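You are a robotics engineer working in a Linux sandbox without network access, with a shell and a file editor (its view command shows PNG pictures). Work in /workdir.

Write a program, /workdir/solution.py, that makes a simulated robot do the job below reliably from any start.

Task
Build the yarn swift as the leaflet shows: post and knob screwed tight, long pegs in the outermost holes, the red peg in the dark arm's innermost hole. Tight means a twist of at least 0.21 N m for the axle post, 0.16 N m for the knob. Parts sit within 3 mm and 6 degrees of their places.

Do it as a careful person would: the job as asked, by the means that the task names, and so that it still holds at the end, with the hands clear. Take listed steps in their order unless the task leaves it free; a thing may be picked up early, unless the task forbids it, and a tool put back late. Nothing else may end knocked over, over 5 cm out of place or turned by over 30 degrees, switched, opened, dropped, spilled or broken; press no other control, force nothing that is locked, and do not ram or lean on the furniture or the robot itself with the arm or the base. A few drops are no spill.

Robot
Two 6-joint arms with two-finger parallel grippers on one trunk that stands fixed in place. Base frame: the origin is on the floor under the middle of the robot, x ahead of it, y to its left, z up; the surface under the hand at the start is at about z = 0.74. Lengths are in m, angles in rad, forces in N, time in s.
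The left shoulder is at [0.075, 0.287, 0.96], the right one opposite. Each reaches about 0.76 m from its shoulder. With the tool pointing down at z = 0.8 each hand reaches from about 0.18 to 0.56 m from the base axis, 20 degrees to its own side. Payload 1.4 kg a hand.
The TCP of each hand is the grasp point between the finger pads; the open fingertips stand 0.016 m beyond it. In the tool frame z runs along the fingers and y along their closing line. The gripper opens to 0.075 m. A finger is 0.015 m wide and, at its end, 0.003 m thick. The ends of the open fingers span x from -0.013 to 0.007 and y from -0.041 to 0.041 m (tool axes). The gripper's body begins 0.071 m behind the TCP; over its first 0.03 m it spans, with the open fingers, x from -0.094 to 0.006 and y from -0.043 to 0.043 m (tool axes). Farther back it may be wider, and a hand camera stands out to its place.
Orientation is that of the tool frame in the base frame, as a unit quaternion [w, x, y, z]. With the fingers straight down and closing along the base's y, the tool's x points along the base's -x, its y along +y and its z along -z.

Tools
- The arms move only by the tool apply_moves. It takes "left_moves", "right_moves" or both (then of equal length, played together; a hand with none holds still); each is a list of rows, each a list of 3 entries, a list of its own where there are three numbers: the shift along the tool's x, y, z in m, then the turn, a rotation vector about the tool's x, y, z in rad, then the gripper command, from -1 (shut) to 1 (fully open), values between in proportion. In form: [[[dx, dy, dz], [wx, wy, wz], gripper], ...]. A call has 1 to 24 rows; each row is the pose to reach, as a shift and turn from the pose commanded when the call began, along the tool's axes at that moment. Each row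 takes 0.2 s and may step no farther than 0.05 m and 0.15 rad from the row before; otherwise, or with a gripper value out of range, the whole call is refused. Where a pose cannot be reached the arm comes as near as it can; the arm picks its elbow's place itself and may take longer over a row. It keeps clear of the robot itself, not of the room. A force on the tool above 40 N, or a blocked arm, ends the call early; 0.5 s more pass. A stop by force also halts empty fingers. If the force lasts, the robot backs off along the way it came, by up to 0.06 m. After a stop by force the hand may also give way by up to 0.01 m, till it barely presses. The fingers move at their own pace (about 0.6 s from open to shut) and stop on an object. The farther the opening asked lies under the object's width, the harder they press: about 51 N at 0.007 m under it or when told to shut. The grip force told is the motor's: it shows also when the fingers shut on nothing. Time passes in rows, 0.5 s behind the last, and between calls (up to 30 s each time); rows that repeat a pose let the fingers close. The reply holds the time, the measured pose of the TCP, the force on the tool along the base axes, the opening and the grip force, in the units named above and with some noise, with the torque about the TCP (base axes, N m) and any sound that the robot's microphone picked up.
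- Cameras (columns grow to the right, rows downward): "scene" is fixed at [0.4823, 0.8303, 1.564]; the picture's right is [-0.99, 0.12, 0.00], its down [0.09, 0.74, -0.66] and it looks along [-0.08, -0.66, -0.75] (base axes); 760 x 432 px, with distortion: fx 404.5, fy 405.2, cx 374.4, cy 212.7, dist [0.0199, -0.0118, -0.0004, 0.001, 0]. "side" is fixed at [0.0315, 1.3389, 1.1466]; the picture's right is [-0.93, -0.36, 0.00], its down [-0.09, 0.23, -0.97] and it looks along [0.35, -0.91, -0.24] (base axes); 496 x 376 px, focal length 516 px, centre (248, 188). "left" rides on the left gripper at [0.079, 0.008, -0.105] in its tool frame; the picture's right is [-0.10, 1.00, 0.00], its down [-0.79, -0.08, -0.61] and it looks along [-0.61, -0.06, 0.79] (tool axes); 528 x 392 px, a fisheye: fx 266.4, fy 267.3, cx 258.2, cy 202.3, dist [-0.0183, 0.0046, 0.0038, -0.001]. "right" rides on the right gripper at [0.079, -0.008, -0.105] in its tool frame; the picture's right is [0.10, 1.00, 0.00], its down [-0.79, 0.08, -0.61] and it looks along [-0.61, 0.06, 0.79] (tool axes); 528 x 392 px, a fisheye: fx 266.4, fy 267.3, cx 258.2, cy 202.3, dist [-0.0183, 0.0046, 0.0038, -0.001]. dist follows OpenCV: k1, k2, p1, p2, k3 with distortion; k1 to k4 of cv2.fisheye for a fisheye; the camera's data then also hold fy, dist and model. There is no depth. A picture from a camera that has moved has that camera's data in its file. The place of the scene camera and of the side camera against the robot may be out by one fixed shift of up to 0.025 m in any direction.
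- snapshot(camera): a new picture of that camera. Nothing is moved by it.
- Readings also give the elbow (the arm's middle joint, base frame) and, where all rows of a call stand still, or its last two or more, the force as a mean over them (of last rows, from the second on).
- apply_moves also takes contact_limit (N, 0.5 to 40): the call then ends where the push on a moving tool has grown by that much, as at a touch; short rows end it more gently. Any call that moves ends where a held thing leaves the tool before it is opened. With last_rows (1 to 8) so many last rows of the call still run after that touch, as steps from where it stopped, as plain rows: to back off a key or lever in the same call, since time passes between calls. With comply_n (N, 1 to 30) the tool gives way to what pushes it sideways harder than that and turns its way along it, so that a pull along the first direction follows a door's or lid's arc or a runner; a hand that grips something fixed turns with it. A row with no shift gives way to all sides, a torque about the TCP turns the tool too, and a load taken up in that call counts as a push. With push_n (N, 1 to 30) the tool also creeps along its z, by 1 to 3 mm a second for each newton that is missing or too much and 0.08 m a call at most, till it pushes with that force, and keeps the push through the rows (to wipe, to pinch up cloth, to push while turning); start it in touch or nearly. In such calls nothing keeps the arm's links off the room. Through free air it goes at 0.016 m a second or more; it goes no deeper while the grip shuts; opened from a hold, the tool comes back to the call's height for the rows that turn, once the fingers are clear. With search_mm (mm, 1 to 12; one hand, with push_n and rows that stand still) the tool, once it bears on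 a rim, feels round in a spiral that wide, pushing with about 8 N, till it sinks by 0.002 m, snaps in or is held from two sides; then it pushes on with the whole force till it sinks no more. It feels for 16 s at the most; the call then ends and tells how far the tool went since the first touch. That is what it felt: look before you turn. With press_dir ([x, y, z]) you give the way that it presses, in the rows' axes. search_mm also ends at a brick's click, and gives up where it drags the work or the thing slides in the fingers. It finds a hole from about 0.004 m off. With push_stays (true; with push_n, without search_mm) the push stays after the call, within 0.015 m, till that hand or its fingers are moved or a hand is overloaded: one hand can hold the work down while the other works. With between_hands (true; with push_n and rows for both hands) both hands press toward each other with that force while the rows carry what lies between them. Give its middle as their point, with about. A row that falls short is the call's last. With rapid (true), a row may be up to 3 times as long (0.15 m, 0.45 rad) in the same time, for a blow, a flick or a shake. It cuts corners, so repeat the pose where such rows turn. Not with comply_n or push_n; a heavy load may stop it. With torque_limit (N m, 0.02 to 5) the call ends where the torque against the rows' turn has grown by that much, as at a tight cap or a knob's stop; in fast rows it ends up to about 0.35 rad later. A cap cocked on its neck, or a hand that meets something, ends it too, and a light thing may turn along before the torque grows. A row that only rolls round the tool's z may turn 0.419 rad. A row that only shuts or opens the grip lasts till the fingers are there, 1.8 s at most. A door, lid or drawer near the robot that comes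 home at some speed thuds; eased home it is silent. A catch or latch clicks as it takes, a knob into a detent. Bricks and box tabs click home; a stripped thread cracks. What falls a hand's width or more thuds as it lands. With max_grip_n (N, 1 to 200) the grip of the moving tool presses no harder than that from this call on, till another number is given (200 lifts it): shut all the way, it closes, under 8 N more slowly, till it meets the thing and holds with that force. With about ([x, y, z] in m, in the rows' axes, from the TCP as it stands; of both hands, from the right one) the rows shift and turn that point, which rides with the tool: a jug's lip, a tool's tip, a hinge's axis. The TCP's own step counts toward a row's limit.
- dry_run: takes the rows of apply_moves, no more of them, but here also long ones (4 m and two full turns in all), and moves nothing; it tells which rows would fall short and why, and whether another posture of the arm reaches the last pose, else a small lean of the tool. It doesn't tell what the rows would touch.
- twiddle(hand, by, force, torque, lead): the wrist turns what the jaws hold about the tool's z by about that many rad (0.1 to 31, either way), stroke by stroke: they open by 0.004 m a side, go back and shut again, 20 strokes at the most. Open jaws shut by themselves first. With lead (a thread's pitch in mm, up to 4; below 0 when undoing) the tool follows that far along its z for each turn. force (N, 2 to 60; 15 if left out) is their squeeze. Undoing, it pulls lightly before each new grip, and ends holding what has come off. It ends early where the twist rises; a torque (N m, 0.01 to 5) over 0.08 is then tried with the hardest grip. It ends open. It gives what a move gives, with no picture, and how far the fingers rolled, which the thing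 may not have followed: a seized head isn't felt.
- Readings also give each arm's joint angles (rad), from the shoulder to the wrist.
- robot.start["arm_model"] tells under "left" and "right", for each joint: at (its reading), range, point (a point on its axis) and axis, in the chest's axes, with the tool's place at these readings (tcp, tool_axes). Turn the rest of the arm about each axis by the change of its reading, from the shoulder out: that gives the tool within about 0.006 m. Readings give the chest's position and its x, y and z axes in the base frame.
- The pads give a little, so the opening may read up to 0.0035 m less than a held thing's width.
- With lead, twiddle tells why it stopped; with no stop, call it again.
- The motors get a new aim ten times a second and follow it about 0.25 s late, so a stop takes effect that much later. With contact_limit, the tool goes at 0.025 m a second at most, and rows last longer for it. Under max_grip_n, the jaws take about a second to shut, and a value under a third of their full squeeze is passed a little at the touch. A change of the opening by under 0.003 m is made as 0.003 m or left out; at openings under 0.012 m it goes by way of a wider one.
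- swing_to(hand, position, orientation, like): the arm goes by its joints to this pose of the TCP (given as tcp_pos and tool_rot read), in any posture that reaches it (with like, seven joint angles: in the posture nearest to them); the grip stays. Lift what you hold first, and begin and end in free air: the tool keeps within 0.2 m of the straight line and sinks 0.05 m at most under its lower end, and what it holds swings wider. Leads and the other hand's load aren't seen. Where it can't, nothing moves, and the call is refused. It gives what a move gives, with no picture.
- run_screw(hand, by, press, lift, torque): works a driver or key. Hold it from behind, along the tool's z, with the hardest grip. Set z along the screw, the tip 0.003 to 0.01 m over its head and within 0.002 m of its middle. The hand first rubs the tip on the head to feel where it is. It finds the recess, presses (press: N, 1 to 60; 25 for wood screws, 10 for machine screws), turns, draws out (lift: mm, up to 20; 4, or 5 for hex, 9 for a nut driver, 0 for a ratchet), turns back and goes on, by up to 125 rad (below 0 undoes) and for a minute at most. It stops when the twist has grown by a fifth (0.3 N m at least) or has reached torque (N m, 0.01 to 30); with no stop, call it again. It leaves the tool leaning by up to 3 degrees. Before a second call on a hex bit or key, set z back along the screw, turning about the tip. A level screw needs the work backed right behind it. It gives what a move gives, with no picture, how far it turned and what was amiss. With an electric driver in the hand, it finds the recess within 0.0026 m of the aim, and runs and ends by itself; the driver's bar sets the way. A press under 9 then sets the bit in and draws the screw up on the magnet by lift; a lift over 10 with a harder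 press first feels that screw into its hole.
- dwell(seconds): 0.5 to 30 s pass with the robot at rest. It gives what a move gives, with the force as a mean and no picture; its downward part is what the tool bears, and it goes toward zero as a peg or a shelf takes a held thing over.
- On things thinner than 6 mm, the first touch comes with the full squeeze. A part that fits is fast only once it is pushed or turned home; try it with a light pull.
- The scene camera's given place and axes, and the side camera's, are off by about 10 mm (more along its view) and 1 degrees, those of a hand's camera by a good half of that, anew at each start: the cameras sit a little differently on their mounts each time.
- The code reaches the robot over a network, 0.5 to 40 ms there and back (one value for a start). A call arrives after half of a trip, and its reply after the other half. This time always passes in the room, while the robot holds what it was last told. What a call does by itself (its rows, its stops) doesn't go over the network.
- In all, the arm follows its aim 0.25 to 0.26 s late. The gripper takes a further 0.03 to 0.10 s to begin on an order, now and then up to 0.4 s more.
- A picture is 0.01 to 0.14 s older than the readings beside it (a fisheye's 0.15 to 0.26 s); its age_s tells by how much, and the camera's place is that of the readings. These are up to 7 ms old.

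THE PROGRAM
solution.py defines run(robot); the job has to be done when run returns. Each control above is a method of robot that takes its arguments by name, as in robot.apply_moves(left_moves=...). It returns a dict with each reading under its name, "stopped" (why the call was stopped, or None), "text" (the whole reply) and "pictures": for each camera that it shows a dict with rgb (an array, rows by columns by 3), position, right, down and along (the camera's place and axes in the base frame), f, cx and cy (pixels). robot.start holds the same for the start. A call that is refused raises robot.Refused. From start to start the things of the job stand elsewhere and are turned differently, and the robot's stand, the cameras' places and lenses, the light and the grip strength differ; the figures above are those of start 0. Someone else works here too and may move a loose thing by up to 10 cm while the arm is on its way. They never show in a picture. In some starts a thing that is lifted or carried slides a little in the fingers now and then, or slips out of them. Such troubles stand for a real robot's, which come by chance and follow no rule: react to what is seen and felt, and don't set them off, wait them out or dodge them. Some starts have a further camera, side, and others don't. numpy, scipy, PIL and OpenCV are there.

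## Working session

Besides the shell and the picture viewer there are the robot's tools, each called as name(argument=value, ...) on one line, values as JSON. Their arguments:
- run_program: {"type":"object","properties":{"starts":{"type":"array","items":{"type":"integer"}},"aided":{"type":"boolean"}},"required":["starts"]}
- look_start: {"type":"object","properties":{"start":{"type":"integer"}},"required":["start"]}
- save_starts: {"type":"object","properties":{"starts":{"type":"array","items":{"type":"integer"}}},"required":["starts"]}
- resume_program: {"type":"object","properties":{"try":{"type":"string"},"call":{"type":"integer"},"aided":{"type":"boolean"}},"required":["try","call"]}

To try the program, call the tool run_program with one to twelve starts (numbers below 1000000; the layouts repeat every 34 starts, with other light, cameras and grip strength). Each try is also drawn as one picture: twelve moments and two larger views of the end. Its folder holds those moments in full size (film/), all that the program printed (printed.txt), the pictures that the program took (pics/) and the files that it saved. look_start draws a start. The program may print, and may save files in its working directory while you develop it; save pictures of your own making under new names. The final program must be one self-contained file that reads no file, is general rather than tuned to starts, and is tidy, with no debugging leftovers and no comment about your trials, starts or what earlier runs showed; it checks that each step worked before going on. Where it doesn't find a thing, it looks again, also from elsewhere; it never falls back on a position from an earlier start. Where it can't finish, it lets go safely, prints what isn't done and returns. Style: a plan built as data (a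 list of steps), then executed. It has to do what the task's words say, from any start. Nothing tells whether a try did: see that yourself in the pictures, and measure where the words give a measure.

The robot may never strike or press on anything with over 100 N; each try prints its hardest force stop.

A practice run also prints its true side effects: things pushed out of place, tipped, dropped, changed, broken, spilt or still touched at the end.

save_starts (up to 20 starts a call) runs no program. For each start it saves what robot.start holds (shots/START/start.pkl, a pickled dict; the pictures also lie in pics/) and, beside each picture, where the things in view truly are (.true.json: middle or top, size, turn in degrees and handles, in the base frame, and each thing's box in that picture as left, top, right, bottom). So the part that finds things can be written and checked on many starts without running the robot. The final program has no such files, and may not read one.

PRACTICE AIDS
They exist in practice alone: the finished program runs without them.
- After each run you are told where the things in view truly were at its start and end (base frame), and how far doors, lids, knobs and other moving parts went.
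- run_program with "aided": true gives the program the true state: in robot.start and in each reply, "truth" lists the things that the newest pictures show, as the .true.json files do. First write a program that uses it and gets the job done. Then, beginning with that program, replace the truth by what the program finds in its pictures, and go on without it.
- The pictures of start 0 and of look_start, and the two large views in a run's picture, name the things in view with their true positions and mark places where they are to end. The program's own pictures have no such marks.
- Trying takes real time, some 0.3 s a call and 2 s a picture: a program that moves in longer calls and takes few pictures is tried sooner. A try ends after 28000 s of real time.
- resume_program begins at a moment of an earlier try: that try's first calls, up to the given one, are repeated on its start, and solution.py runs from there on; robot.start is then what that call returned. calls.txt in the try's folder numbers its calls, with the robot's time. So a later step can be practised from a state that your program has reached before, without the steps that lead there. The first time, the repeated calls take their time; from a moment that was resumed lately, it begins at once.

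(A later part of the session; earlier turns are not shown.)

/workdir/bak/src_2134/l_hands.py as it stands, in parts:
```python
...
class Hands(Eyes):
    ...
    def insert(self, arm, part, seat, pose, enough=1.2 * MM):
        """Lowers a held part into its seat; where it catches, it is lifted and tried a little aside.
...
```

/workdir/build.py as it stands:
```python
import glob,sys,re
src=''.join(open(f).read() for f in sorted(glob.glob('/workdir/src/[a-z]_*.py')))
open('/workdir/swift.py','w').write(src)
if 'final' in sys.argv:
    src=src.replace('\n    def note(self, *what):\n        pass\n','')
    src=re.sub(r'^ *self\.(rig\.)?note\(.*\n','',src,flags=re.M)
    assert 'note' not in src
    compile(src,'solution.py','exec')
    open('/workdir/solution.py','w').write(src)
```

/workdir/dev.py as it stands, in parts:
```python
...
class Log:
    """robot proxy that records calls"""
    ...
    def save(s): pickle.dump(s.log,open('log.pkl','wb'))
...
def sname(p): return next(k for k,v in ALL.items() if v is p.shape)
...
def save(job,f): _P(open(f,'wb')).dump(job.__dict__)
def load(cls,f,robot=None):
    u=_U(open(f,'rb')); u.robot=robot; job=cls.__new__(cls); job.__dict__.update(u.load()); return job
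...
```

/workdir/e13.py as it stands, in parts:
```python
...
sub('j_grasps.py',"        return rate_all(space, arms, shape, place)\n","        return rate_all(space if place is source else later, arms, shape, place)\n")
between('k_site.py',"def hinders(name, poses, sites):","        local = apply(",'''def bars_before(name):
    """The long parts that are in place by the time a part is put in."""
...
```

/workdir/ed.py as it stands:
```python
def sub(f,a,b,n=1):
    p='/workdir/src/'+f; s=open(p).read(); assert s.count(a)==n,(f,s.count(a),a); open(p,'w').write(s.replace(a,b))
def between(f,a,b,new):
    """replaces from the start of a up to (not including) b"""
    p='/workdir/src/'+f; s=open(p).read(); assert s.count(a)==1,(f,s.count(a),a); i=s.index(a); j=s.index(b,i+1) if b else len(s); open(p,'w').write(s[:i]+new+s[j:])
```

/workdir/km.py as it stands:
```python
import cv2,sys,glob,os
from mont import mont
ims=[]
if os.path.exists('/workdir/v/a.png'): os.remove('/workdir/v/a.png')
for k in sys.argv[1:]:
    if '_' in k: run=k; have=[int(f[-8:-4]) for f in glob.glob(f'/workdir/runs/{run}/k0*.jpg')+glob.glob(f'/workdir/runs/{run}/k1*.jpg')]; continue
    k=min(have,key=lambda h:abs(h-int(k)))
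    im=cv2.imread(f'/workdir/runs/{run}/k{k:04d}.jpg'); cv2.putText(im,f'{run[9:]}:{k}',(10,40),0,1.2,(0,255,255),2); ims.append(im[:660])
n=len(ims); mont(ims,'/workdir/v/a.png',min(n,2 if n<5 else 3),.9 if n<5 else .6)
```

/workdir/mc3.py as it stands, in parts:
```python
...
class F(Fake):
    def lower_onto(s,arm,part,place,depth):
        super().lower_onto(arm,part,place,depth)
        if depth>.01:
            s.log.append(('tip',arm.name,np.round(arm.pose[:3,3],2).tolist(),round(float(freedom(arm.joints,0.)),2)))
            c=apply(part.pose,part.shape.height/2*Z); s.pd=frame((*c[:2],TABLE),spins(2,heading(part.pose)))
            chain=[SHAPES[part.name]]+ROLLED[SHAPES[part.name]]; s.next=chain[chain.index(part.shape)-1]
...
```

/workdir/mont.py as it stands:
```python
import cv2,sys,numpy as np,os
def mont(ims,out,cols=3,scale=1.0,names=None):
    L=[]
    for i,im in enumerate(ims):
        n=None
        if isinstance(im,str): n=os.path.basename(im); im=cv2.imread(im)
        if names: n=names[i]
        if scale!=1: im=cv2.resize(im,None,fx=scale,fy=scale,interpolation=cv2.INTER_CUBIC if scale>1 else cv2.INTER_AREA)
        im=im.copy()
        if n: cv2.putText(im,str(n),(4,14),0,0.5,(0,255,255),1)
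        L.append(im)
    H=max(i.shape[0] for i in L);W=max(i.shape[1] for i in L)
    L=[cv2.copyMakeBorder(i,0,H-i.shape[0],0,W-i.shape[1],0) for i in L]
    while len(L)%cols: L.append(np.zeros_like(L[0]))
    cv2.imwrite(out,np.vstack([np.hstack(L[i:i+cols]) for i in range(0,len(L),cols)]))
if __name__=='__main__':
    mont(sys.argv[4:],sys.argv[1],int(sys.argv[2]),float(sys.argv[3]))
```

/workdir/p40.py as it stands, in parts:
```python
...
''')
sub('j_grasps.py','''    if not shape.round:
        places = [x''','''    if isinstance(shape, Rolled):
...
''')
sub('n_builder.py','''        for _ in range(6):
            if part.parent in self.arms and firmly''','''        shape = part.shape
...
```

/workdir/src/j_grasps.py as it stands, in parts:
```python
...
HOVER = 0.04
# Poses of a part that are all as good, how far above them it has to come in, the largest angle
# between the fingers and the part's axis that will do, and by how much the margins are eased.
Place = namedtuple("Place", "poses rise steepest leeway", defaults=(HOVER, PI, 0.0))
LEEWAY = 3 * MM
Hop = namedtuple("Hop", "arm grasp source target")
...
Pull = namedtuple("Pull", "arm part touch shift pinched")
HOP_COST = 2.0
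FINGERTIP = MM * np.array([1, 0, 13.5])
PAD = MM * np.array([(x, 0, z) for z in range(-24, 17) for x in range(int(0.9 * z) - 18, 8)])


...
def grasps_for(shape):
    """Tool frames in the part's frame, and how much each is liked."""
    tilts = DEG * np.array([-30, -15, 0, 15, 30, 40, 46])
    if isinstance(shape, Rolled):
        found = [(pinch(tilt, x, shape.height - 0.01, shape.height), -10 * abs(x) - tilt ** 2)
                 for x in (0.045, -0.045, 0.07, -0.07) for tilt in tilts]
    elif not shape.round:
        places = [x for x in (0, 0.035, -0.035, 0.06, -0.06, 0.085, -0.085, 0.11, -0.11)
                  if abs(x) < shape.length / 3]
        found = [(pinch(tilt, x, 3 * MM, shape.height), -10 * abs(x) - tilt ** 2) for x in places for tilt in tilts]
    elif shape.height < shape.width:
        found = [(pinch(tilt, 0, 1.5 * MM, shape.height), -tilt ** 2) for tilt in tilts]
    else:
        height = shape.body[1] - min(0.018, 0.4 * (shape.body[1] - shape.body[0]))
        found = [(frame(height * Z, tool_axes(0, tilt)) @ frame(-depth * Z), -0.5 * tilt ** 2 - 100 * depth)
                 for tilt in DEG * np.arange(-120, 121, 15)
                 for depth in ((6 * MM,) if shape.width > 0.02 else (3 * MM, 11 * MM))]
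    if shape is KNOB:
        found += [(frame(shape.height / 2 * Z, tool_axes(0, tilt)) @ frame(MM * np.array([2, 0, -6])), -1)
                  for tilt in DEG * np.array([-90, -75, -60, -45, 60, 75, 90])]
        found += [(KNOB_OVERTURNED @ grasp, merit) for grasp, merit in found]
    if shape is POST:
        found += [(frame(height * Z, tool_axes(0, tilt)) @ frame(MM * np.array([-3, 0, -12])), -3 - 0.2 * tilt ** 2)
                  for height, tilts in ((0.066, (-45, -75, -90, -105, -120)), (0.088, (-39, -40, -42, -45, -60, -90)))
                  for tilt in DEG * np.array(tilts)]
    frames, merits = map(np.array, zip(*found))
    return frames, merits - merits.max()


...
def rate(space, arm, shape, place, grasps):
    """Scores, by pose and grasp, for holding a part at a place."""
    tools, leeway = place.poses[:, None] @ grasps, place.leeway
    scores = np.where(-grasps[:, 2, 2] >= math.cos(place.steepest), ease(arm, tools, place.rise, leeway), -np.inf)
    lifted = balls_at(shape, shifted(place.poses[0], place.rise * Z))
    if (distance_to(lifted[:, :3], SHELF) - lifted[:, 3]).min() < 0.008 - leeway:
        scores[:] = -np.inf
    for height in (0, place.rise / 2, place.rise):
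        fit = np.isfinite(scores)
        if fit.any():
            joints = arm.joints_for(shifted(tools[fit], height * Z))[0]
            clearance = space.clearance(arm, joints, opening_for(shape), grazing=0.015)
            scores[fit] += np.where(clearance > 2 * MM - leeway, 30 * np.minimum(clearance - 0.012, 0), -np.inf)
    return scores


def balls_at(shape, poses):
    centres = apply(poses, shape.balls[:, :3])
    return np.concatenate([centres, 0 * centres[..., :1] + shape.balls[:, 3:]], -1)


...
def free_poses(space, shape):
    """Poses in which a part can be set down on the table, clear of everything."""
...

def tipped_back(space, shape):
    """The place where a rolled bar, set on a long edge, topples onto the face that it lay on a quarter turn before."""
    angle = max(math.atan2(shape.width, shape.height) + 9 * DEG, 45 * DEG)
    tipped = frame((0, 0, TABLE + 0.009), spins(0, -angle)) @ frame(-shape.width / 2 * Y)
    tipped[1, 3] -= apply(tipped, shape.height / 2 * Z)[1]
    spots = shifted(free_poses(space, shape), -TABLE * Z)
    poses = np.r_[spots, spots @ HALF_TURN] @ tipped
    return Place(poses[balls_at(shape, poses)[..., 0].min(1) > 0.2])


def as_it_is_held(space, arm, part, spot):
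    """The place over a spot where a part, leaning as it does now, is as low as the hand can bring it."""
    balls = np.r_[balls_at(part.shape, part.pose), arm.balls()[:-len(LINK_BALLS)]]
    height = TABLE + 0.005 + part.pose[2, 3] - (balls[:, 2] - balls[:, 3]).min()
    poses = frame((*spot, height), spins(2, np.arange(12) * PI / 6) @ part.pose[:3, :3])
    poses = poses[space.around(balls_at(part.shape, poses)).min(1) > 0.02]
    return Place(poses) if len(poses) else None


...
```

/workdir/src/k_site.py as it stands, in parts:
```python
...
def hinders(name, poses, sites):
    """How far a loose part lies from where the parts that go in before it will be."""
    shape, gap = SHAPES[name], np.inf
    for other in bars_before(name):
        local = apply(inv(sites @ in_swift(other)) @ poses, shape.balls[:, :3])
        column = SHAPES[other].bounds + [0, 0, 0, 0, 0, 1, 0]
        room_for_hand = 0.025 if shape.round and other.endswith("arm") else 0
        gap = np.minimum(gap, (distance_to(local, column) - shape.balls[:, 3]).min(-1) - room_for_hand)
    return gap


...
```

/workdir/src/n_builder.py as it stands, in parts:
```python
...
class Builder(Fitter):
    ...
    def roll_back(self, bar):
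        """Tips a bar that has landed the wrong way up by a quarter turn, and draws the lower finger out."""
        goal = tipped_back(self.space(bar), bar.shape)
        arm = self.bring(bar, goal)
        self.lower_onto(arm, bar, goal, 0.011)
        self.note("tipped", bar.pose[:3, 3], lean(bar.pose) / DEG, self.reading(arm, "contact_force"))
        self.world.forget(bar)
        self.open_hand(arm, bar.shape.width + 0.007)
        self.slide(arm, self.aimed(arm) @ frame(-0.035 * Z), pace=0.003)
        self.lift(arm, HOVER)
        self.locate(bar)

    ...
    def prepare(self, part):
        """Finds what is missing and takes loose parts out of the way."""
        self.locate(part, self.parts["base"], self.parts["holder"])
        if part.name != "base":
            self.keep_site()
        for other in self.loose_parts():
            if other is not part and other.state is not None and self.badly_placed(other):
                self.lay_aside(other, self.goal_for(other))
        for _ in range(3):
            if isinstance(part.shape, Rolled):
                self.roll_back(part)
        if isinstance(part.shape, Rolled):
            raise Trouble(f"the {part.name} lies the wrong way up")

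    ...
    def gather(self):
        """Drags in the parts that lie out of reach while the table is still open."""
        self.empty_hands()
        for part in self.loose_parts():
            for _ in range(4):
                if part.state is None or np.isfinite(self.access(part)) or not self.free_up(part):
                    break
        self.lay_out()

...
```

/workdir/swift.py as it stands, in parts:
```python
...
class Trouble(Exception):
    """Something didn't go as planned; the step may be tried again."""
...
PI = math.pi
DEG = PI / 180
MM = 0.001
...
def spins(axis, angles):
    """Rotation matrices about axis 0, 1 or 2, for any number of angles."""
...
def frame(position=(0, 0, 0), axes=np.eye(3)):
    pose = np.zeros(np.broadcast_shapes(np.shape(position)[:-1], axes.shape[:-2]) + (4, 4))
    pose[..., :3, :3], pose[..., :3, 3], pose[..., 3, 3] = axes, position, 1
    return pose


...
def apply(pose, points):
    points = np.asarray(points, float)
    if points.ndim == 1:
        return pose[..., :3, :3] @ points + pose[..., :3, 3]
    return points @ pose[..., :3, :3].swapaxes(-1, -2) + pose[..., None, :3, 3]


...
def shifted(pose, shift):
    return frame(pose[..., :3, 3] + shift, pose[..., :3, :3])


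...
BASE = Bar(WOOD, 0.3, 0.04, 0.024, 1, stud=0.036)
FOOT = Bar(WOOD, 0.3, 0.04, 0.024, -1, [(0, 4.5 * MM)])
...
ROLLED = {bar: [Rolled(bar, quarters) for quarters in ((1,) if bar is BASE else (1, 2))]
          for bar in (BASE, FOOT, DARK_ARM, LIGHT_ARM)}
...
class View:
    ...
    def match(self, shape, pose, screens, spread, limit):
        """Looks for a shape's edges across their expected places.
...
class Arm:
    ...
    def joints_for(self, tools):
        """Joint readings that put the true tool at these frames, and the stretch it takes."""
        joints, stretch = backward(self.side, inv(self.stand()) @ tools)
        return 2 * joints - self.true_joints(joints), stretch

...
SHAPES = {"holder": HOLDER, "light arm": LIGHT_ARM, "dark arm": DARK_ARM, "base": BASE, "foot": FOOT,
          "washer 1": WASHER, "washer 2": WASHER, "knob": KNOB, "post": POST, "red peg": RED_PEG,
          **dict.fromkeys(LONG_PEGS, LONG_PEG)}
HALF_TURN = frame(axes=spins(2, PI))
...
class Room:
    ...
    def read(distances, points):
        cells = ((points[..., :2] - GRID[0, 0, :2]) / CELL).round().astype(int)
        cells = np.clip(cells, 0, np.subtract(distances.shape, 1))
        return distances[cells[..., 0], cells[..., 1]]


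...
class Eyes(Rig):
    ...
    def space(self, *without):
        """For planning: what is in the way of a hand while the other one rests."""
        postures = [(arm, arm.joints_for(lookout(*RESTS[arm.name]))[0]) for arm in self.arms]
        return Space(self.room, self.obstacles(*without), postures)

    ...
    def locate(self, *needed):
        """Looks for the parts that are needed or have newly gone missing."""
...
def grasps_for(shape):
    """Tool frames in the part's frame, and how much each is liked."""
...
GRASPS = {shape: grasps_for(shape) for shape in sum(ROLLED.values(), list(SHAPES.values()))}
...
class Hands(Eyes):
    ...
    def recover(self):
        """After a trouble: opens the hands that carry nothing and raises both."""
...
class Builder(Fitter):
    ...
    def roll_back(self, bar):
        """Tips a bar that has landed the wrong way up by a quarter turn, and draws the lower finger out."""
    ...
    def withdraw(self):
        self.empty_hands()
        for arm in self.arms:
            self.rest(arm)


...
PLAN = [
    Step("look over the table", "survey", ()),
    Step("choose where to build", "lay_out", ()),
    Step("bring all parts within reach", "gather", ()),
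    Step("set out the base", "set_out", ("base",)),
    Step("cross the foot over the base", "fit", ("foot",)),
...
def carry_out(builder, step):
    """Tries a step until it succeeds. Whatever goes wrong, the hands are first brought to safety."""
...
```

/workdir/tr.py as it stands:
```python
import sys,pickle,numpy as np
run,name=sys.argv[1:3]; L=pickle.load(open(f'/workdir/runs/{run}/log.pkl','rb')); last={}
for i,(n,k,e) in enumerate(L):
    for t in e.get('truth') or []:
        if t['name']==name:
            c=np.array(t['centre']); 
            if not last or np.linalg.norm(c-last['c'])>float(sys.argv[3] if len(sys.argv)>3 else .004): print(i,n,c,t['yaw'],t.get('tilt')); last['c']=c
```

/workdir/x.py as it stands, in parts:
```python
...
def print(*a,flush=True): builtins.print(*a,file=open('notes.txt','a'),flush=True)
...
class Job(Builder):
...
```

```bash
cd /workdir; grep -v "held" runs/040_start126/notes.txt | cut -c1-160 | head -50; python3 tr.py 040_start126 'cross foot' .003 | awk '{$1=$1+111; print}' | cut -c1-70 | head -70
```

```text
[123] hop foot left [-0.046  0.     0.03 ] 3.142 [ 0.323 -0.352  0.768]
[127] ASTRAY foot [[  0.2  164.41]] [0. 1.] [0.367 0.009 0.74 ]
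[127]    -> [0.367 0.009 0.74 ]
[137] tipped [ 0.421 -0.012  0.758] 68.156 [ 0.  -0.7 -1.6]
[148] hop foot right [-0.046  0.     0.03 ] 3.142 [ 0.323 -0.352  0.768]
[151] ASTRAY foot [[  0.16 164.01]] [0.   0.93] [ 0.422 -0.02   0.74 ]
[151]    -> [ 0.421 -0.02   0.74 ]
[164] tipped [ 0.35  -0.412  0.759] 68.223 [-0.6  0.4 -0.9]
[169] ASTRAY holder [[ 0.08 72.65]] [0.  0.5] [ 0.305 -0.162  0.74 ]
[169]    -> [ 0.306 -0.156  0.74 ]
[174] hop foot right [0.044 0.    0.03 ] 3.142 [ 0.323 -0.352  0.768]
[189] tipped [ 0.35  -0.411  0.759] 67.904 [-0.1  0.1 -1.4]
[199] TROUBLE cross the foot over the base : the foot lies the wrong way up
[201] hop foot right [0.044 0.    0.03 ] 3.142 [ 0.323 -0.352  0.768]
[215] ASTRAY foot [[  0.3  122.57]] [0.   0.67] [ 0.354 -0.409  0.801]
[215]    -> [ 0.354 -0.409  0.801]
[217] tipped [ 0.349 -0.412  0.759] 68.03 [-1.5 -0.4 -0.9]
[227] hop foot right [0.044 0.    0.046] 3.142 [0.293 0.235 0.757]
[241] tipped [ 0.351 -0.415  0.748] 45.005 [ 0.2  0.4 -1.9]
[251] hop foot right [-0.004 -0.     0.019] 3.142 [0.315 0.04  0.74 ]
[270] hop foot left [0.056 0.    0.019] 3.142 [0.395 0.232 0.74 ]
[288] lower [-0.2 -0.7 16.9 -0.1  0.   0. ] [0. 0. 0.]
[289] lower [-0.7  0.3  6.6 -0.1  0.1  0.2] [0. 0. 0.]
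[290] lower [-0.4  0.3  0.3 -0.1 -0.   0.2] [0. 0. 0.]
[293] seat foot [-0.1  0.1 -0.   0.1 -0.1  0.2] True [  0.97 139.86]
MARK s5 call 293
111 start [0.374 0.018 0.752] -10.0 180
131 apply_moves [0.37 0.022 0.78 ] -10.0 179
133 apply_moves [ 0.423 -0.004 0.801] 3.0 128
134 apply_moves [0.425 0.012 0.805] 2.0 114
136 apply_moves [0.427 0.01 0.784] 1.0 111
137 apply_moves [0.429 0.01 0.763] 1.0 111
138 apply_moves [ 0.43 -0.01 0.752] 1.0 180
157 apply_moves [ 0.426 -0.013 0.778] 1.0 178
159 apply_moves [ 0.529 -0.207 1.03 ] -26.0 137
160 apply_moves [ 0.387 -0.369 0.888] -1.0 118
161 apply_moves [ 0.365 -0.386 0.806] 1.0 114
163 apply_moves [ 0.363 -0.388 0.778] 0.0 113
164 apply_moves [ 0.367 -0.391 0.763] 1.0 112
165 apply_moves [ 0.368 -0.405 0.752] 1.0 180
183 apply_moves [ 0.367 -0.406 0.783] 1.0 180
185 apply_moves [ 0.476 -0.25 0.884] 3.0 148
186 apply_moves [ 0.368 -0.385 0.803] 1.0 114
188 apply_moves [ 0.369 -0.385 0.774] 1.0 114
189 apply_moves [ 0.368 -0.389 0.763] 2.0 112
210 apply_moves [ 0.369 -0.405 0.752] 1.0 180
211 apply_moves [ 0.368 -0.405 0.78 ] 1.0 180
213 apply_moves [ 0.392 -0.391 0.849] 2.0 124
214 apply_moves [ 0.371 -0.388 0.805] 0.0 114
216 apply_moves [ 0.365 -0.391 0.784] 1.0 112
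217 apply_moves [ 0.366 -0.391 0.763] 2.0 112
219 apply_moves [ 0.366 -0.382 0.76 ] 2.0 90
236 apply_moves [ 0.366 -0.383 0.811] 2.0 90
238 apply_moves [ 0.371 -0.384 0.806] 0.0 47
240 apply_moves [ 0.368 -0.389 0.784] 1.0 45
241 apply_moves [ 0.369 -0.391 0.763] 1.0 45
243 apply_moves [ 0.369 -0.383 0.752] 0.0 0
260 apply_moves [ 0.366 -0.383 0.784] 0.0 1
262 apply_moves [ 0.507 -0.309 1.066] 29.0 41
263 apply_moves [ 0.431 -0.04 0.895] -6.0 16
264 apply_moves [0.326 0.046 0.795] -21.0 1
266 apply_moves [0.324 0.047 0.765] -21.0 1
267 apply_moves [0.321 0.049 0.753] -21.0 1
279 apply_moves [0.322 0.048 0.78 ] -21.0 0
281 apply_moves [0.406 0.232 0.909] -44.0 1
282 apply_moves [0.399 0.237 0.798] -44.0 0
284 apply_moves [0.4 0.238 0.788] -44.0 1
285 apply_moves [0.397 0.24 0.784] -44.0 0
287 apply_moves [0.398 0.24 0.779] -44.0 0
288 apply_moves [0.397 0.241 0.769] -44.0 0
289 apply_moves [0.397 0.241 0.758] -44.0 0
290 apply_moves [0.397 0.241 0.753] -44.0 0
```

```bash
cd /workdir; python3 tr.py 040_start126 'peg holder' .002 | awk '{$1=$1+111; print}' | cut -c1-70; python3 km.py 040_start126 135 162 169 214
```

```text
111 start [ 0.317 -0.154 0.751] -88.0 0
166 apply_moves [ 0.318 -0.148 0.751] -85.0 0
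```

View /workdir/v/a.png

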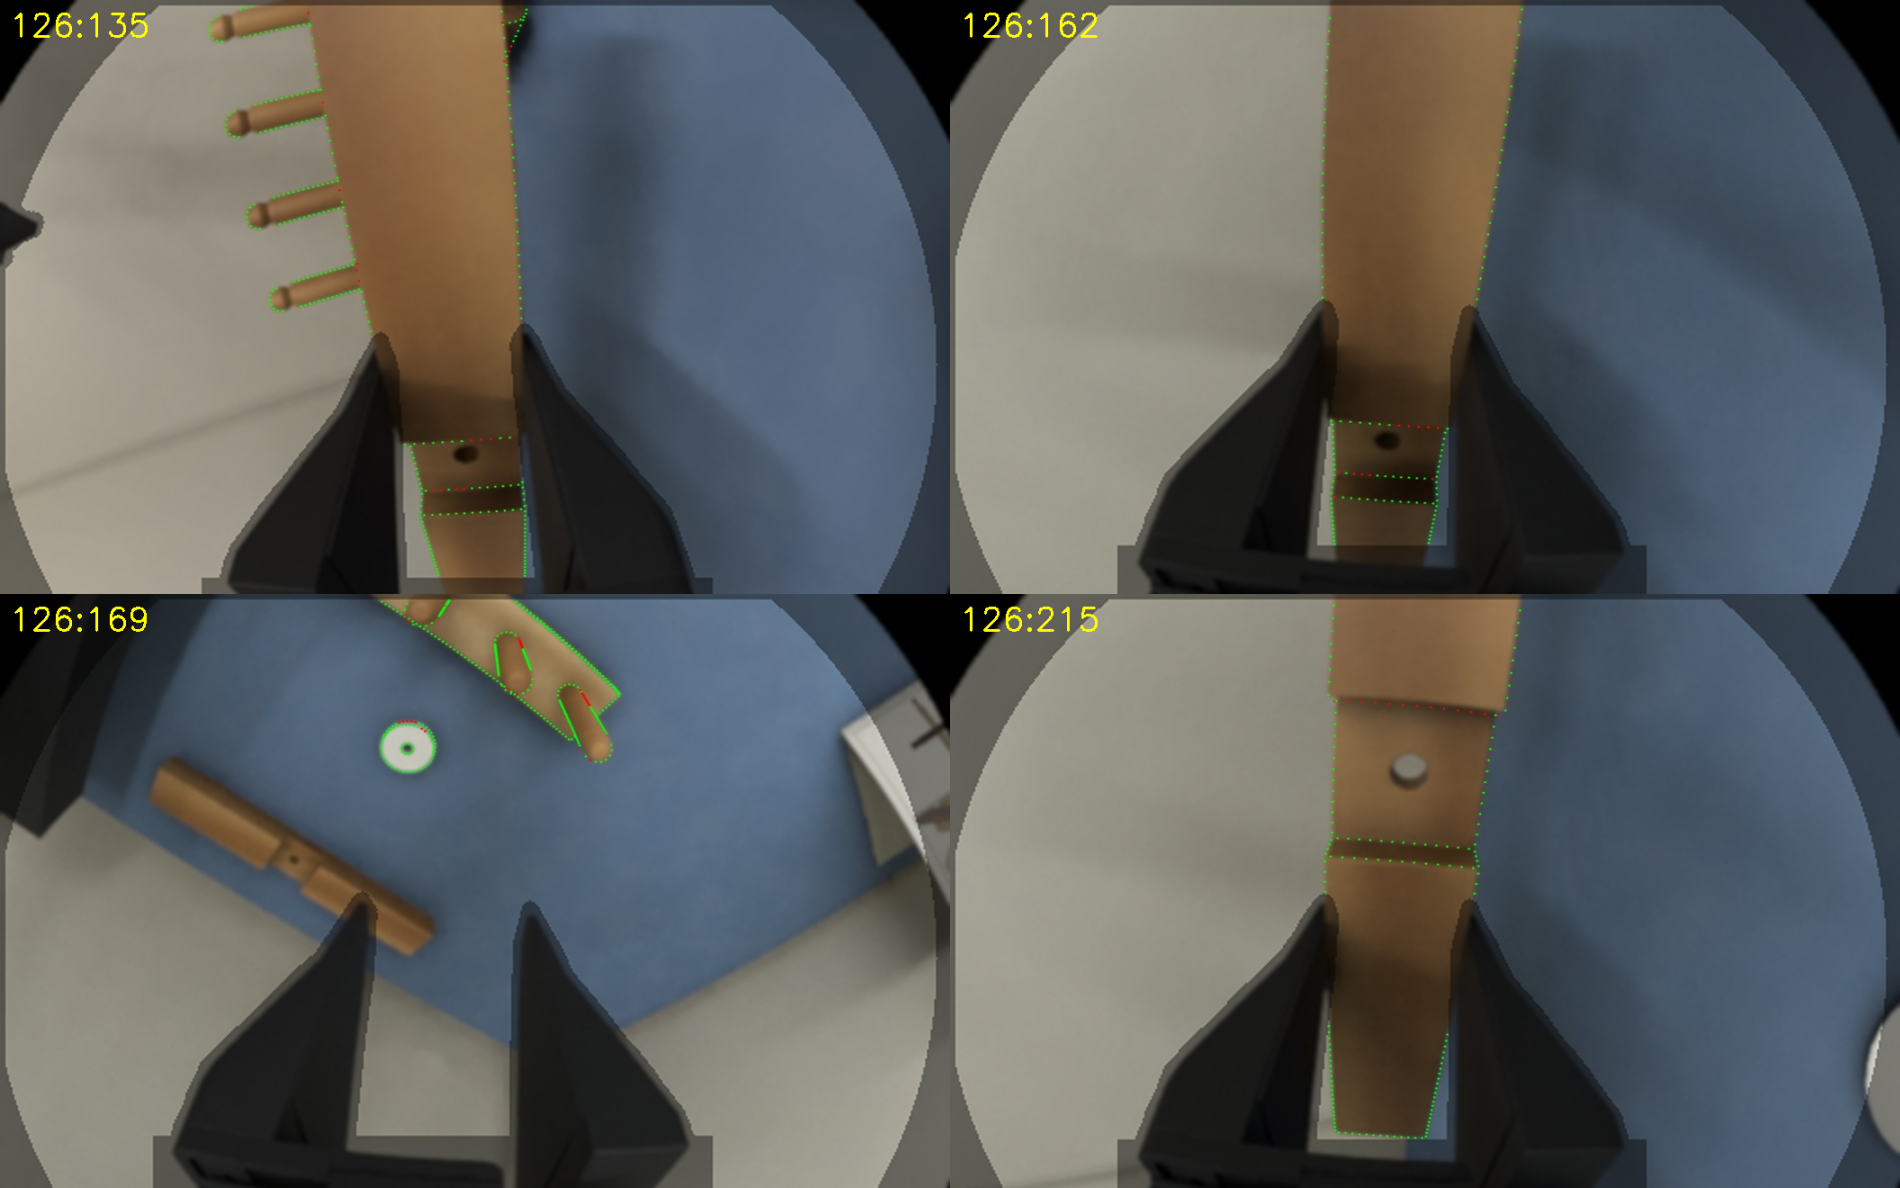

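```bash
cd /workdir; export OMP_NUM_THREADS=1; cat > p42.py <<'E'
from ed import *
sub('j_grasps.py','''# Poses of a part that are all as good, how far above them it has to come in, the largest angle
# between the fingers and the part's axis that will do, and by how much the margins are eased.
Place = namedtuple("Place", "poses rise steepest leeway", defaults=(HOVER, PI, 0.0))''','''# Poses of a part that are all as good, how far above them it has to come in, the largest angle
# between the fingers and the part's axis that will do, by how much the margins are eased, and
# how far the hand has to draw back along its fingers before it can rise.
Place = namedtuple("Place", "poses rise steepest leeway retreat", defaults=(HOVER, PI, 0.0, 0.0))''')
sub('j_grasps.py','''    for height in (0, place.rise / 2, place.rise):
        fit = np.isfinite(scores)
        if fit.any():
            joints = arm.joints_for(shifted(tools[fit], height * Z))[0]
''','''    for height, back in [(0, 0), (place.rise / 2, 0), (place.rise, 0)] + [(0, place.retreat)] * (place.retreat > 0):
        fit = np.isfinite(scores)
        if fit.any():
            joints = arm.joints_for(shifted(tools[fit], height * Z) @ frame(-back * Z))[0]
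''')
sub('j_grasps.py','shape.height - 0.01, shape.height)','shape.height - 8.5 * MM, shape.height)')
between('j_grasps.py','def tipped_back','def as_it_is_held','''def tipped_back(space, shape):
    """The place from which a rolled bar, lowered onto a long edge and let go, topples a quarter turn back."""
    angle = max(math.atan2(shape.width, shape.height) + 13 * DEG, 50 * DEG)
    tipped = frame((0, 0, TIPPING_GAP), spins(0, -angle)) @ frame(-shape.width / 2 * Y)
    tipped[1, 3] -= apply(tipped, shape.height / 2 * Z)[1]
    spots = free_poses(space, shape)
    balls = balls_at(shape, spots)
    spots = spots[(balls[..., 0].min(1) > 0.2) & (space.room.read(space.room.inland, balls).min(1) > 0.05)]
    if not len(spots):
        raise Trouble("there is no room to roll a bar over")
    return Place(np.r_[spots, spots @ HALF_TURN] @ tipped, retreat=0.025)


''')
sub('j_grasps.py','''HOP_COST = 2.0
''','''HOP_COST = 2.0
# A tipped bar's place lies this much too high, since the lower finger isn't opened wide there.
TIPPING_GAP = 0.011
''')
sub('n_builder.py','self.lower_onto(arm, bar, goal, 0.011)','self.lower_onto(arm, bar, goal, TIPPING_GAP + 0.006)')
sub('n_builder.py','frame(-0.035 * Z), pace=0.003','frame(-goal.retreat * Z), pace=0.003')
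sub('n_builder.py','''        for _ in range(3):
            if isinstance(part.shape, Rolled):''','''        for _ in range(4):
            if isinstance(part.shape, Rolled):''')
E
python3 p42.py; python3 build.py; for a in "4 foot 2" "7 dark\ arm 2" "8 light\ arm 2" "3 base 1"; do eval timeout 280 python3 mc3.py $a 1 2>&1 | cut -c1-220 | tail -6; done
```

```text
foot 2 12 of 12
dark arm 2 12 of 12
light arm 2 12 of 12
    return self._map_async(func, iterable, mapstar, chunksize).get()
           ~~~~~~~~~~~~~~~~~~~~~~~~~~~~~~~~~~~~~~~~~~~~~~~~~~~~~~~^^
    raise self._value
ValueError: operands could not be broadcast together with remapped shapes [original->remapped]: (2,1,401,4,4)->(2,1,401,newaxis,newaxis) (49,4,4)->(49,newaxis,newaxis)  and requested shape (4,4)
```

```bash
cd /workdir; export OMP_NUM_THREADS=1; grep -n "hinders(" src/*.py | cut -c1-160; python3 - <<'E'
from ed import *
sub('k_site.py','shape, gap = SHAPES[name], np.inf','shape, gap = SHAPES[name], np.full((sites @ poses).shape[:-2], np.inf)')
E
python3 build.py; timeout 280 python3 mc3.py 3 base 1 2 2>&1 | cut -c1-220 | tail -6
cat > solution.py <<'E'
import sys; sys.path.insert(0,'/workdir')
from x import *
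def cycle(j,name):
    """rolls a bar right round: upright, side, back, side, upright"""
    p=j.parts[name]; bar=SHAPES[name]; keep=GRASPS[bar]
    def roll(flip=False):
        was=sname(p); p.has_fallen=True
        if flip: p.state=p.state@HALF_TURN
        try: j.roll_back(p)
        except Trouble as e: print('TROUBLE',e); j.recover(); j.locate(p)
        print('ROLL',j.robot.n,was,'->',sname(p)); builtins.print(was,'->',sname(p),end='; ')
    GRASPS[bar]=grasps_for(ROLLED[bar][1]) if bar is not BASE else GRASPS[ROLLED[FOOT][1]]
    roll(); GRASPS[bar]=keep
    if bar is not BASE and p.shape is ROLLED[bar][0]:
        keep2=ROLLED[bar][0].edges; ROLLED[bar][0].edges=keep2@HALF_TURN[:3,:3].T
        p.state=p.state@HALF_TURN
        try: 
            oloc=j.locate
            def loc(*a):
                if p.state is None: ROLLED[bar][0].edges=keep2
                oloc(*a)
            j.locate=loc; roll()
        finally: del j.locate; ROLLED[bar][0].edges=keep2
    for _ in range(4):
        if isinstance(p.shape,Rolled): roll()
def run(robot):
    L=Log(robot); j=Job(L)
    try:
        for st in PLAN[:3]: carry_out(j,st)
        for name in ('dark arm','foot','light arm','base'):
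            try: cycle(j,name)
            except Exception as e: print('CRASH',traceback.format_exc()); builtins.print('CRASH',e); j.recover()
        j.withdraw()
    finally: L.save()
E
```

```text
src/k_site.py:37:def hinders(name, poses, sites):
src/k_site.py:70:            gap = hinders(part.name, part.pose, sites)
src/n_builder.py:16:        poses = poses[hinders(part.name, poses, self.site) > 0.025]
src/n_builder.py:163:        return (hinders(part.name, part.pose, self.site) < 0.012
base 1 24 of 24
```

run_program(starts=[0,7,13,21], aided=true)

```text
start 0: the program ran to its end; ended at 392 s after 155 calls; force stops 0; side effects: none; picture: runs/041_start0/film.png
truly, at the start (base frame, m): swift base middle [0.398, 0.281, 0.758], turned -166.0 degrees; cross foot middle [0.247, 0.044, 0.752], turned 91.0 degrees; glide washer middle [0.589, 0.14, 0.744], turned 98.0 degrees; glide washer middle [0.385, -0.408, 0.744], turned 55.0 degrees; dark arm middle [0.505, 0.394, 0.75], turned 4.0 degrees; light arm middle [0.489, 0.517, 0.75], turned 16.0 degrees; long peg middle [0.466, -0.202, 0.803], turned -73.0 degrees; long peg middle [0.519, -0.185, 0.803], turned -73.0 degrees; long peg middle [0.571, -0.169, 0.803], turned -73.0 degrees; long peg middle [0.624, -0.153, 0.803], turned -73.0 degrees; short peg middle [0.414, -0.218, 0.779], turned -73.0 degrees; axle post middle [0.399, -0.309, 0.755], turned -166.0 degrees; knob middle [0.343, 0.161, 0.75], turned 155.0 degrees; peg holder middle [0.519, -0.185, 0.751], turned -73.0 degrees
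truly, at the end (base frame, m): swift base middle [0.468, 0.304, 0.758], turned -135.0 degrees; cross foot middle [0.461, 0.057, 0.752], turned -22.0 degrees; glide washer middle [0.589, 0.14, 0.744], turned 98.0 degrees; glide washer middle [0.385, -0.408, 0.744], turned 55.0 degrees; dark arm middle [0.463, -0.148, 0.75], turned 22.0 degrees; light arm middle [0.38, 0.52, 0.75], turned 67.0 degrees; long peg middle [0.466, -0.202, 0.803], turned -73.0 degrees; long peg middle [0.519, -0.185, 0.803], turned -73.0 degrees; long peg middle [0.571, -0.169, 0.803], turned -73.0 degrees; long peg middle [0.624, -0.153, 0.803], turned -73.0 degrees; short peg middle [0.414, -0.218, 0.779], turned -73.0 degrees; axle post middle [0.399, -0.309, 0.755], turned -166.0 degrees; knob middle [0.343, 0.161, 0.75], turned 155.0 degrees; peg holder middle [0.519, -0.185, 0.751], turned -73.0 degrees
dark arm -> dark arm; foot -> foot; light arm -> light arm/1; light arm/1 -> light arm; base -> base;

start 7: the program ran to its end; ended at 301 s after 125 calls; force stops 0; side effects: none; picture: runs/041_start7/film.png
truly, at the start (base frame, m): swift base middle [0.505, 0.073, 0.758], turned 92.0 degrees; cross foot middle [0.451, -0.149, 0.752], turned 1.0 degrees; glide washer middle [0.645, -0.235, 0.744], turned -16.0 degrees; glide washer middle [0.453, -0.348, 0.744], turned -4.0 degrees; dark arm middle [0.518, 0.288, 0.75], turned -4.0 degrees; light arm middle [0.596, 0.432, 0.75], turned -8.0 degrees; long peg middle [0.386, -0.269, 0.803], turned -88.0 degrees; long peg middle [0.441, -0.267, 0.803], turned -88.0 degrees; long peg middle [0.496, -0.266, 0.803], turned -88.0 degrees; long peg middle [0.551, -0.264, 0.803], turned -88.0 degrees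; short peg middle [0.331, -0.27, 0.779], turned -88.0 degrees; axle post middle [0.398, -0.004, 0.755], turned 37.0 degrees; knob middle [0.581, 0.03, 0.75], turned 50.0 degrees; peg holder middle [0.441, -0.267, 0.751], turned -88.0 degrees
truly, at the end (base frame, m): swift base middle [0.466, 0.466, 0.758], turned -135.0 degrees; cross foot middle [0.446, -0.151, 0.752], turned 0.0 degrees; glide washer middle [0.645, -0.235, 0.744], turned -16.0 degrees; glide washer middle [0.453, -0.348, 0.744], turned -4.0 degrees; dark arm middle [0.541, 0.654, 0.75], turned 135.0 degrees; light arm middle [0.568, 0.302, 0.75], turned 22.0 degrees; long peg middle [0.386, -0.269, 0.803], turned -88.0 degrees; long peg middle [0.441, -0.267, 0.803], turned -88.0 degrees; long peg middle [0.496, -0.266, 0.803], turned -88.0 degrees; long peg middle [0.551, -0.264, 0.803], turned -88.0 degrees; short peg middle [0.331, -0.27, 0.779], turned -88.0 degrees; axle post middle [0.398, -0.004, 0.755], turned 37.0 degrees; knob middle [0.581, 0.03, 0.75], turned 50.0 degrees; peg holder middle [0.441, -0.267, 0.751], turned -88.0 degrees
dark arm -> dark arm; foot -> foot; light arm -> light arm; base -> base;

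start 13: the program ran to its end; ended at 330 s after 133 calls; force stops 0; side effects: none; picture: runs/041_start13/film.png
truly, at the start (base frame, m): swift base middle [0.561, 0.154, 0.758], turned 125.0 degrees; cross foot middle [0.432, -0.082, 0.752], turned -2.0 degrees; glide washer middle [0.509, -0.333, 0.744], turned 158.0 degrees; glide washer middle [0.33, 0.003, 0.744], turned -8.0 degrees; dark arm middle [0.511, 0.386, 0.75], turned 3.0 degrees; light arm middle [0.61, 0.52, 0.75], turned -20.0 degrees; long peg middle [0.485, -0.209, 0.803], turned -90.0 degrees; long peg middle [0.54, -0.209, 0.803], turned -90.0 degrees; long peg middle [0.595, -0.209, 0.803], turned -90.0 degrees; long peg middle [0.65, -0.209, 0.803], turned -90.0 degrees; short peg middle [0.43, -0.209, 0.779], turned -90.0 degrees; axle post middle [0.365, 0.094, 0.755], turned -93.0 degrees; knob middle [0.686, -0.117, 0.75], turned -35.0 degrees; peg holder middle [0.54, -0.209, 0.751], turned -90.0 degrees
truly, at the end (base frame, m): swift base middle [0.45, 0.687, 0.758], turned -68.0 degrees; cross foot middle [0.519, -0.002, 0.752], turned 94.0 degrees; glide washer middle [0.509, -0.333, 0.744], turned 158.0 degrees; glide washer middle [0.33, 0.003, 0.744], turned -8.0 degrees; dark arm middle [0.497, 0.357, 0.75], turned -45.0 degrees; light arm middle [0.523, 0.646, 0.75], turned 113.0 degrees; long peg middle [0.485, -0.209, 0.803], turned -90.0 degrees; long peg middle [0.54, -0.209, 0.803], turned -90.0 degrees; long peg middle [0.595, -0.209, 0.803], turned -90.0 degrees; long peg middle [0.65, -0.209, 0.803], turned -90.0 degrees; short peg middle [0.43, -0.209, 0.779], turned -90.0 degrees; axle post middle [0.365, 0.094, 0.755], turned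 -93.0 degrees; knob middle [0.686, -0.117, 0.75], turned -35.0 degrees; peg holder middle [0.54, -0.209, 0.751], turned -90.0 degrees
dark arm -> dark arm; foot -> foot; light arm -> light arm; base -> base;

start 21: the program ran to its end; ended at 442 s after 178 calls; force stops 0; side effects: none; picture: runs/041_start21/film.png
truly, at the start (base frame, m): swift base middle [0.532, 0.117, 0.758], turned 113.0 degrees; cross foot middle [0.704, -0.005, 0.752], turned 96.0 degrees; glide washer middle [0.315, -0.226, 0.744], turned 171.0 degrees; glide washer middle [0.511, -0.122, 0.744], turned 145.0 degrees; dark arm middle [0.502, 0.307, 0.75], turned 2.0 degrees; light arm middle [0.556, 0.451, 0.75], turned -175.0 degrees; long peg middle [0.443, -0.25, 0.803], turned -92.0 degrees; long peg middle [0.498, -0.251, 0.803], turned -92.0 degrees; long peg middle [0.553, -0.253, 0.803], turned -92.0 degrees; long peg middle [0.608, -0.254, 0.803], turned -92.0 degrees; short peg middle [0.388, -0.248, 0.779], turned -92.0 degrees; axle post middle [0.368, -0.093, 0.755], turned -19.0 degrees; knob middle [0.534, -0.358, 0.75], turned -115.0 degrees; peg holder middle [0.498, -0.251, 0.751], turned -92.0 degrees
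truly, at the end (base frame, m): swift base middle [0.457, -0.004, 0.758], turned -178.0 degrees; cross foot middle [0.483, 0.63, 0.752], turned -42.0 degrees; glide washer middle [0.315, -0.226, 0.744], turned 171.0 degrees; glide washer middle [0.511, -0.122, 0.744], turned 145.0 degrees; dark arm middle [0.514, 0.677, 0.75], turned 137.0 degrees; light arm middle [0.516, 0.282, 0.75], turned -178.0 degrees; long peg middle [0.443, -0.25, 0.803], turned -92.0 degrees; long peg middle [0.498, -0.251, 0.803], turned -92.0 degrees; long peg middle [0.553, -0.253, 0.803], turned -92.0 degrees; long peg middle [0.608, -0.254, 0.803], turned -92.0 degrees; short peg middle [0.388, -0.248, 0.779], turned -92.0 degrees; axle post middle [0.368, -0.093, 0.755], turned -19.0 degrees; knob middle [0.534, -0.358, 0.75], turned -115.0 degrees; peg holder middle [0.498, -0.251, 0.751], turned -92.0 degrees
dark arm -> dark arm; foot -> foot; light arm -> light arm; base -> base;
```

```bash
cd /workdir; cat > t38.py <<'E'
import sys,pickle,re,numpy as np
T={'foot':'cross foot','base':'swift base'}
for run in sys.argv[1:]:
    try: L=pickle.load(open(f'runs/{run}/log.pkl','rb'))
    except Exception as e: print(run,'no log'); continue
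    for l in open(f'runs/{run}/notes.txt'):
        if m:=re.match(r'\[(\d+)\] hop (.*) (left|right) \[',l): name,h=m[2],m[3]
        if 'TROUBLE' in l: print(l.strip()[:100])
        if m:=re.match(r'\[(\d+)\] tipped \[(.*?)\] (\S+) \[(.*?)\]',l):
            k=int(m[1]); s=f'{run[4:]} {k} {name} {h[0]} {m[3][:4]} |'
            for n,_,e in L[k-1:k+4]:
                t=[t for t in e.get('truth') or [] if t['name']==T.get(name,name)]
                s+=f" {round(t[0]['centre'][2]*1000)-740}/{t[0]['tilt']}" if t else ' -'
                s+=f"(z{e[h+'_tcp_pos'][2]*1000-740:.0f} F{e[h+'_contact_force'][2]:.0f} g{e[h+'_finger_gap']*1000:.0f})" if h+'_tcp_pos' in e else ''
            print(s)
E
python3 t38.py 041_start0 041_start7 041_start13 041_start21
```

```text
start0 46 dark arm l 72.2 | 42/71(z60 F-1 g32) 18/72(z36 F-1 g32) 10/0(z43 F1 g40) 10/0(z44 F-1 g40) 10/0(z92 F-0 g40)
start0 73 foot r 72.8 | 48/72(z41 F-1 g40) 23/73(z16 F-1 g40) 12/0(z20 F1 g47) 12/0(z25 F-2 g47) 12/0(z75 F-0 g47)
start0 99 light arm l 72.0 | 35/69(z44 F-1 g32) 18/72(z26 F1 g32) 19/66(z30 F1 g39) 16/90(z33 F-1 g38) 16/90(z70 F-0 g38)
start0 121 light arm l 51.4 | 35/138(z56 F-1 g20) 18/141(z37 F3 g20) 17/147(z37 F0 g27) 10/180(z47 F-1 g26) 10/180(z85 F0 g26)
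start0 144 base l 72.8 | 40/70(z49 F-2 g40) 24/73(z33 F0 g40) 18/0(z38 F0 g47) 18/0(z38 F0 g47) 18/0(z76 F-2 g47)
start7 46 dark arm l 71.7 | 41/72(z48 F-1 g32) 19/72(z25 F-1 g32) 10/0(z30 F1 g39) 10/0(z38 F-1 g39) 10/0(z89 F1 g39)
TROUBLE the right arm was stopped on its way
start7 91 light arm l 71.8 | 42/71(z48 F1 g31) 19/72(z25 F1 g31) 10/0(z29 F2 g39) 10/0(z31 F-3 g39) 10/0(z78 F0 g39)
start7 115 base l 72.8 | 48/72(z54 F-2 g40) 24/73(z30 F-0 g40) 18/0(z36 F1 g48) 18/0(z37 F1 g48) 18/0(z81 F-0 g48)
TROUBLE the left arm was stopped on its way
start13 71 foot r 72.7 | 45/72(z65 F-1 g40) 23/73(z42 F-0 g40) 12/0(z47 F1 g48) 12/0(z50 F-1 g48) 12/0(z97 F0 g48)
start13 98 light arm l 72.2 | 42/71(z46 F-0 g31) 22/72(z25 F0 g31) 10/0(z32 F1 g39) 10/0(z32 F-3 g39) 10/0(z88 F-3 g39)
start13 123 base l 73.0 | 47/72(z51 F-1 g40) 25/73(z27 F-1 g40) 18/0(z34 F1 g48) 18/0(z42 F-1 g48) 18/0(z97 F-1 g48)
start21 57 dark arm l 71.8 | 42/71(z33 F1 g32) 18/72(z9 F0 g32) 10/0(z13 F1 g38) 10/0(z20 F-1 g38) 10/0(z74 F-0 g38)
start21 119 foot l 73.2 | 45/72(z37 F-1 g40) 23/73(z15 F0 g40) 12/0(z22 F0 g48) 12/0(z26 F-0 g48) 12/0(z79 F-1 g48)
start21 142 light arm l 71.8 | 37/69(z42 F-2 g32) 18/72(z22 F0 g32) 10/0(z26 F2 g39) 10/0(z32 F0 g40) 10/0(z73 F-1 g40)
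start21 166 base l 73.1 | 47/72(z41 F-2 g40) 26/74(z19 F1 g40) 18/0(z22 F1 g46) 18/0(z26 F-1 g47) 18/0(z74 F-3 g47)
```

```bash
cd /workdir; sed -i 's/k=int(m\[1\]); s=/k=int(m[1])-(111 if run[:3]=="040" else 0); s=/' t38.py; sed -i "s/(z{e\[h+'_tcp_pos'\]\[2\]\*1000-740:.0f} F/(z{e[h+'_tcp_pos'][2]*1000-740:.1f} F/" t38.py; python3 t38.py 040_start126; grep -h "hop\|tipped\|STOP" runs/041_start7/notes.txt runs/041_start13/notes.txt | cut -c1-330 | head -20; python3 - <<'E'
import pickle,numpy as np
L=pickle.load(open('/workdir/runs/041_start0/log.pkl','rb'))
for k in (45,46,47,48,72,73,74,75):
    n,a,e=L[k]; h='left' if k<60 else 'right'; print(k,np.array(e[h+'_joint angles']),e[h+'_tcp_pos'],e[h+'_contact_force'],e.get('stopped'),len(a[h+'_moves']))
E
```

```text
start126 26 foot l 68.1 | 44/111(z49.5 F-2 g40) 23/111(z28.5 F-2 g40) 12/180(z32.4 F1 g46) 12/180(z42.4 F-0 g46) 12/180(z86.0 F0 g46)
start126 53 foot r 68.2 | 38/113(z42.4 F-2 g40) 23/112(z26.2 F-1 g40) 12/180(z28.8 F1 g46) 12/180(z42.3 F0 g46) 12/180(z80.9 F-1 g46)
start126 78 foot r 67.9 | 34/114(z40.4 F-2 g40) 23/112(z27.4 F-1 g40) 23/111(z30.3 F-0 g48) -(z46.0 F0 g48) -(z83.5 F-0 g48)
[199] TROUBLE cross the foot over the base : the foot lies the wrong way up
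start126 106 foot r 68.0 | 44/112(z49.4 F-0 g40) 23/112(z28.4 F-1 g40) 23/108(z29.9 F1 g46) 20/90(z47.7 F1 g46) 20/90(z92.0 F-0 g46)
start126 130 foot r 45.0 | 44/45(z60.4 F-2 g23) 23/45(z38.4 F-2 g23) 22/44(z40.1 F0 g31) 12/0(z62.0 F-2 g30) 12/0(z104.8 F-1 g30)
[30] hop dark arm left [-0.045  0.     0.028] 3.142 [0.359 0.24  0.766]
[46] tipped [0.536 0.647 0.754] 71.73 [-0.1 -0.2 -1.2]
[55] hop foot right [0.043 0.    0.033] 2.88 [0.361 0.16  0.77 ]
[66] STOP stopped in row 12 (right hand): the held thing left the tool; the commanded pose is now the measured one ["right joints allow a turn about the tool's z of: [1.745, -2.443]", 'heard: thud', 'stopped in row 12 (right hand): the held thing left the tool; the commanded pose is now the measured one']
[77] hop light arm left [-0.049 -0.     0.029] 2.618 [0.359 0.24  0.766]
[91] tipped [0.566 0.311 0.756] 71.895 [-1.1 -1.   1.3]
[100] hop base left [-0.047 -0.     0.033] 2.88 [0.361 0.44  0.77 ]
[115] tipped [0.465 0.472 0.759] 72.879 [-1.1 -0.1 -0.1]
[30] hop dark arm left [-0.045 -0.     0.027] 3.142 [0.324 0.4   0.766]
[44] STOP None ["left joints allow a turn about the tool's z of: [1.745, -2.443]", 'the left forearm leant on something, up to 5 N']
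[55] hop foot right [-0.045 -0.     0.031] 3.142 [ 0.361 -0.4    0.77 ]
[71] tipped [0.504 0.    0.759] 72.719 [-1.1 -0.2 -0.2]
[83] hop light arm left [-0.051 -0.     0.028] 2.443 [ 0.324 -0.32   0.766]
[98] tipped [0.503 0.646 0.758] 72.293 [-0.5 -1.1  0.1]
[107] hop base left [-0.047  0.     0.033] 2.88 [ 0.361 -0.4    0.77 ]
[123] tipped [0.435 0.688 0.759] 73.027 [-0.2 -0.5 -0.9]
45 [ 0.693  1.     0.     1.958 -1.054  1.077  1.414] [0.3946, -0.13, 0.8005] [-0.3, 0.3, -1.1] None 6
46 [ 0.691  1.11   0.     1.899 -1.129  1.065  1.415] [0.3973, -0.1327, 0.7765] [0.4, -0.2, -1.4] None 17
47 [ 0.693  1.108  0.     1.894 -1.154  1.059  1.421] [0.3977, -0.1353, 0.7827] [0.1, 0.2, 0.8] None 3
48 [ 0.668  1.07   0.     2.002 -1.213  1.04   1.405] [0.3879, -0.1141, 0.7843] [-0.5, -0.1, -1.3] None 10
72 [ 0.483  0.967  0.     2.096 -1.028  0.927  1.365] [0.4172, 0.0394, 0.7814] [-0.4, -0.1, -1.3] None 5
73 [ 0.487  1.075  0.     2.049 -1.108  0.929  1.367] [0.4187, 0.0414, 0.7559] [-0.5, -0.6, -0.6] None 17
74 [ 0.485  1.077  0.     2.04  -1.129  0.927  1.372] [0.4222, 0.0432, 0.7604] [-0.7, -0.5, 0.6] None 3
75 [ 0.442  1.04   0.     2.124 -1.166  0.887  1.342] [0.4147, 0.0208, 0.7654] [0.9, 0.7, -2.2] None 10
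```

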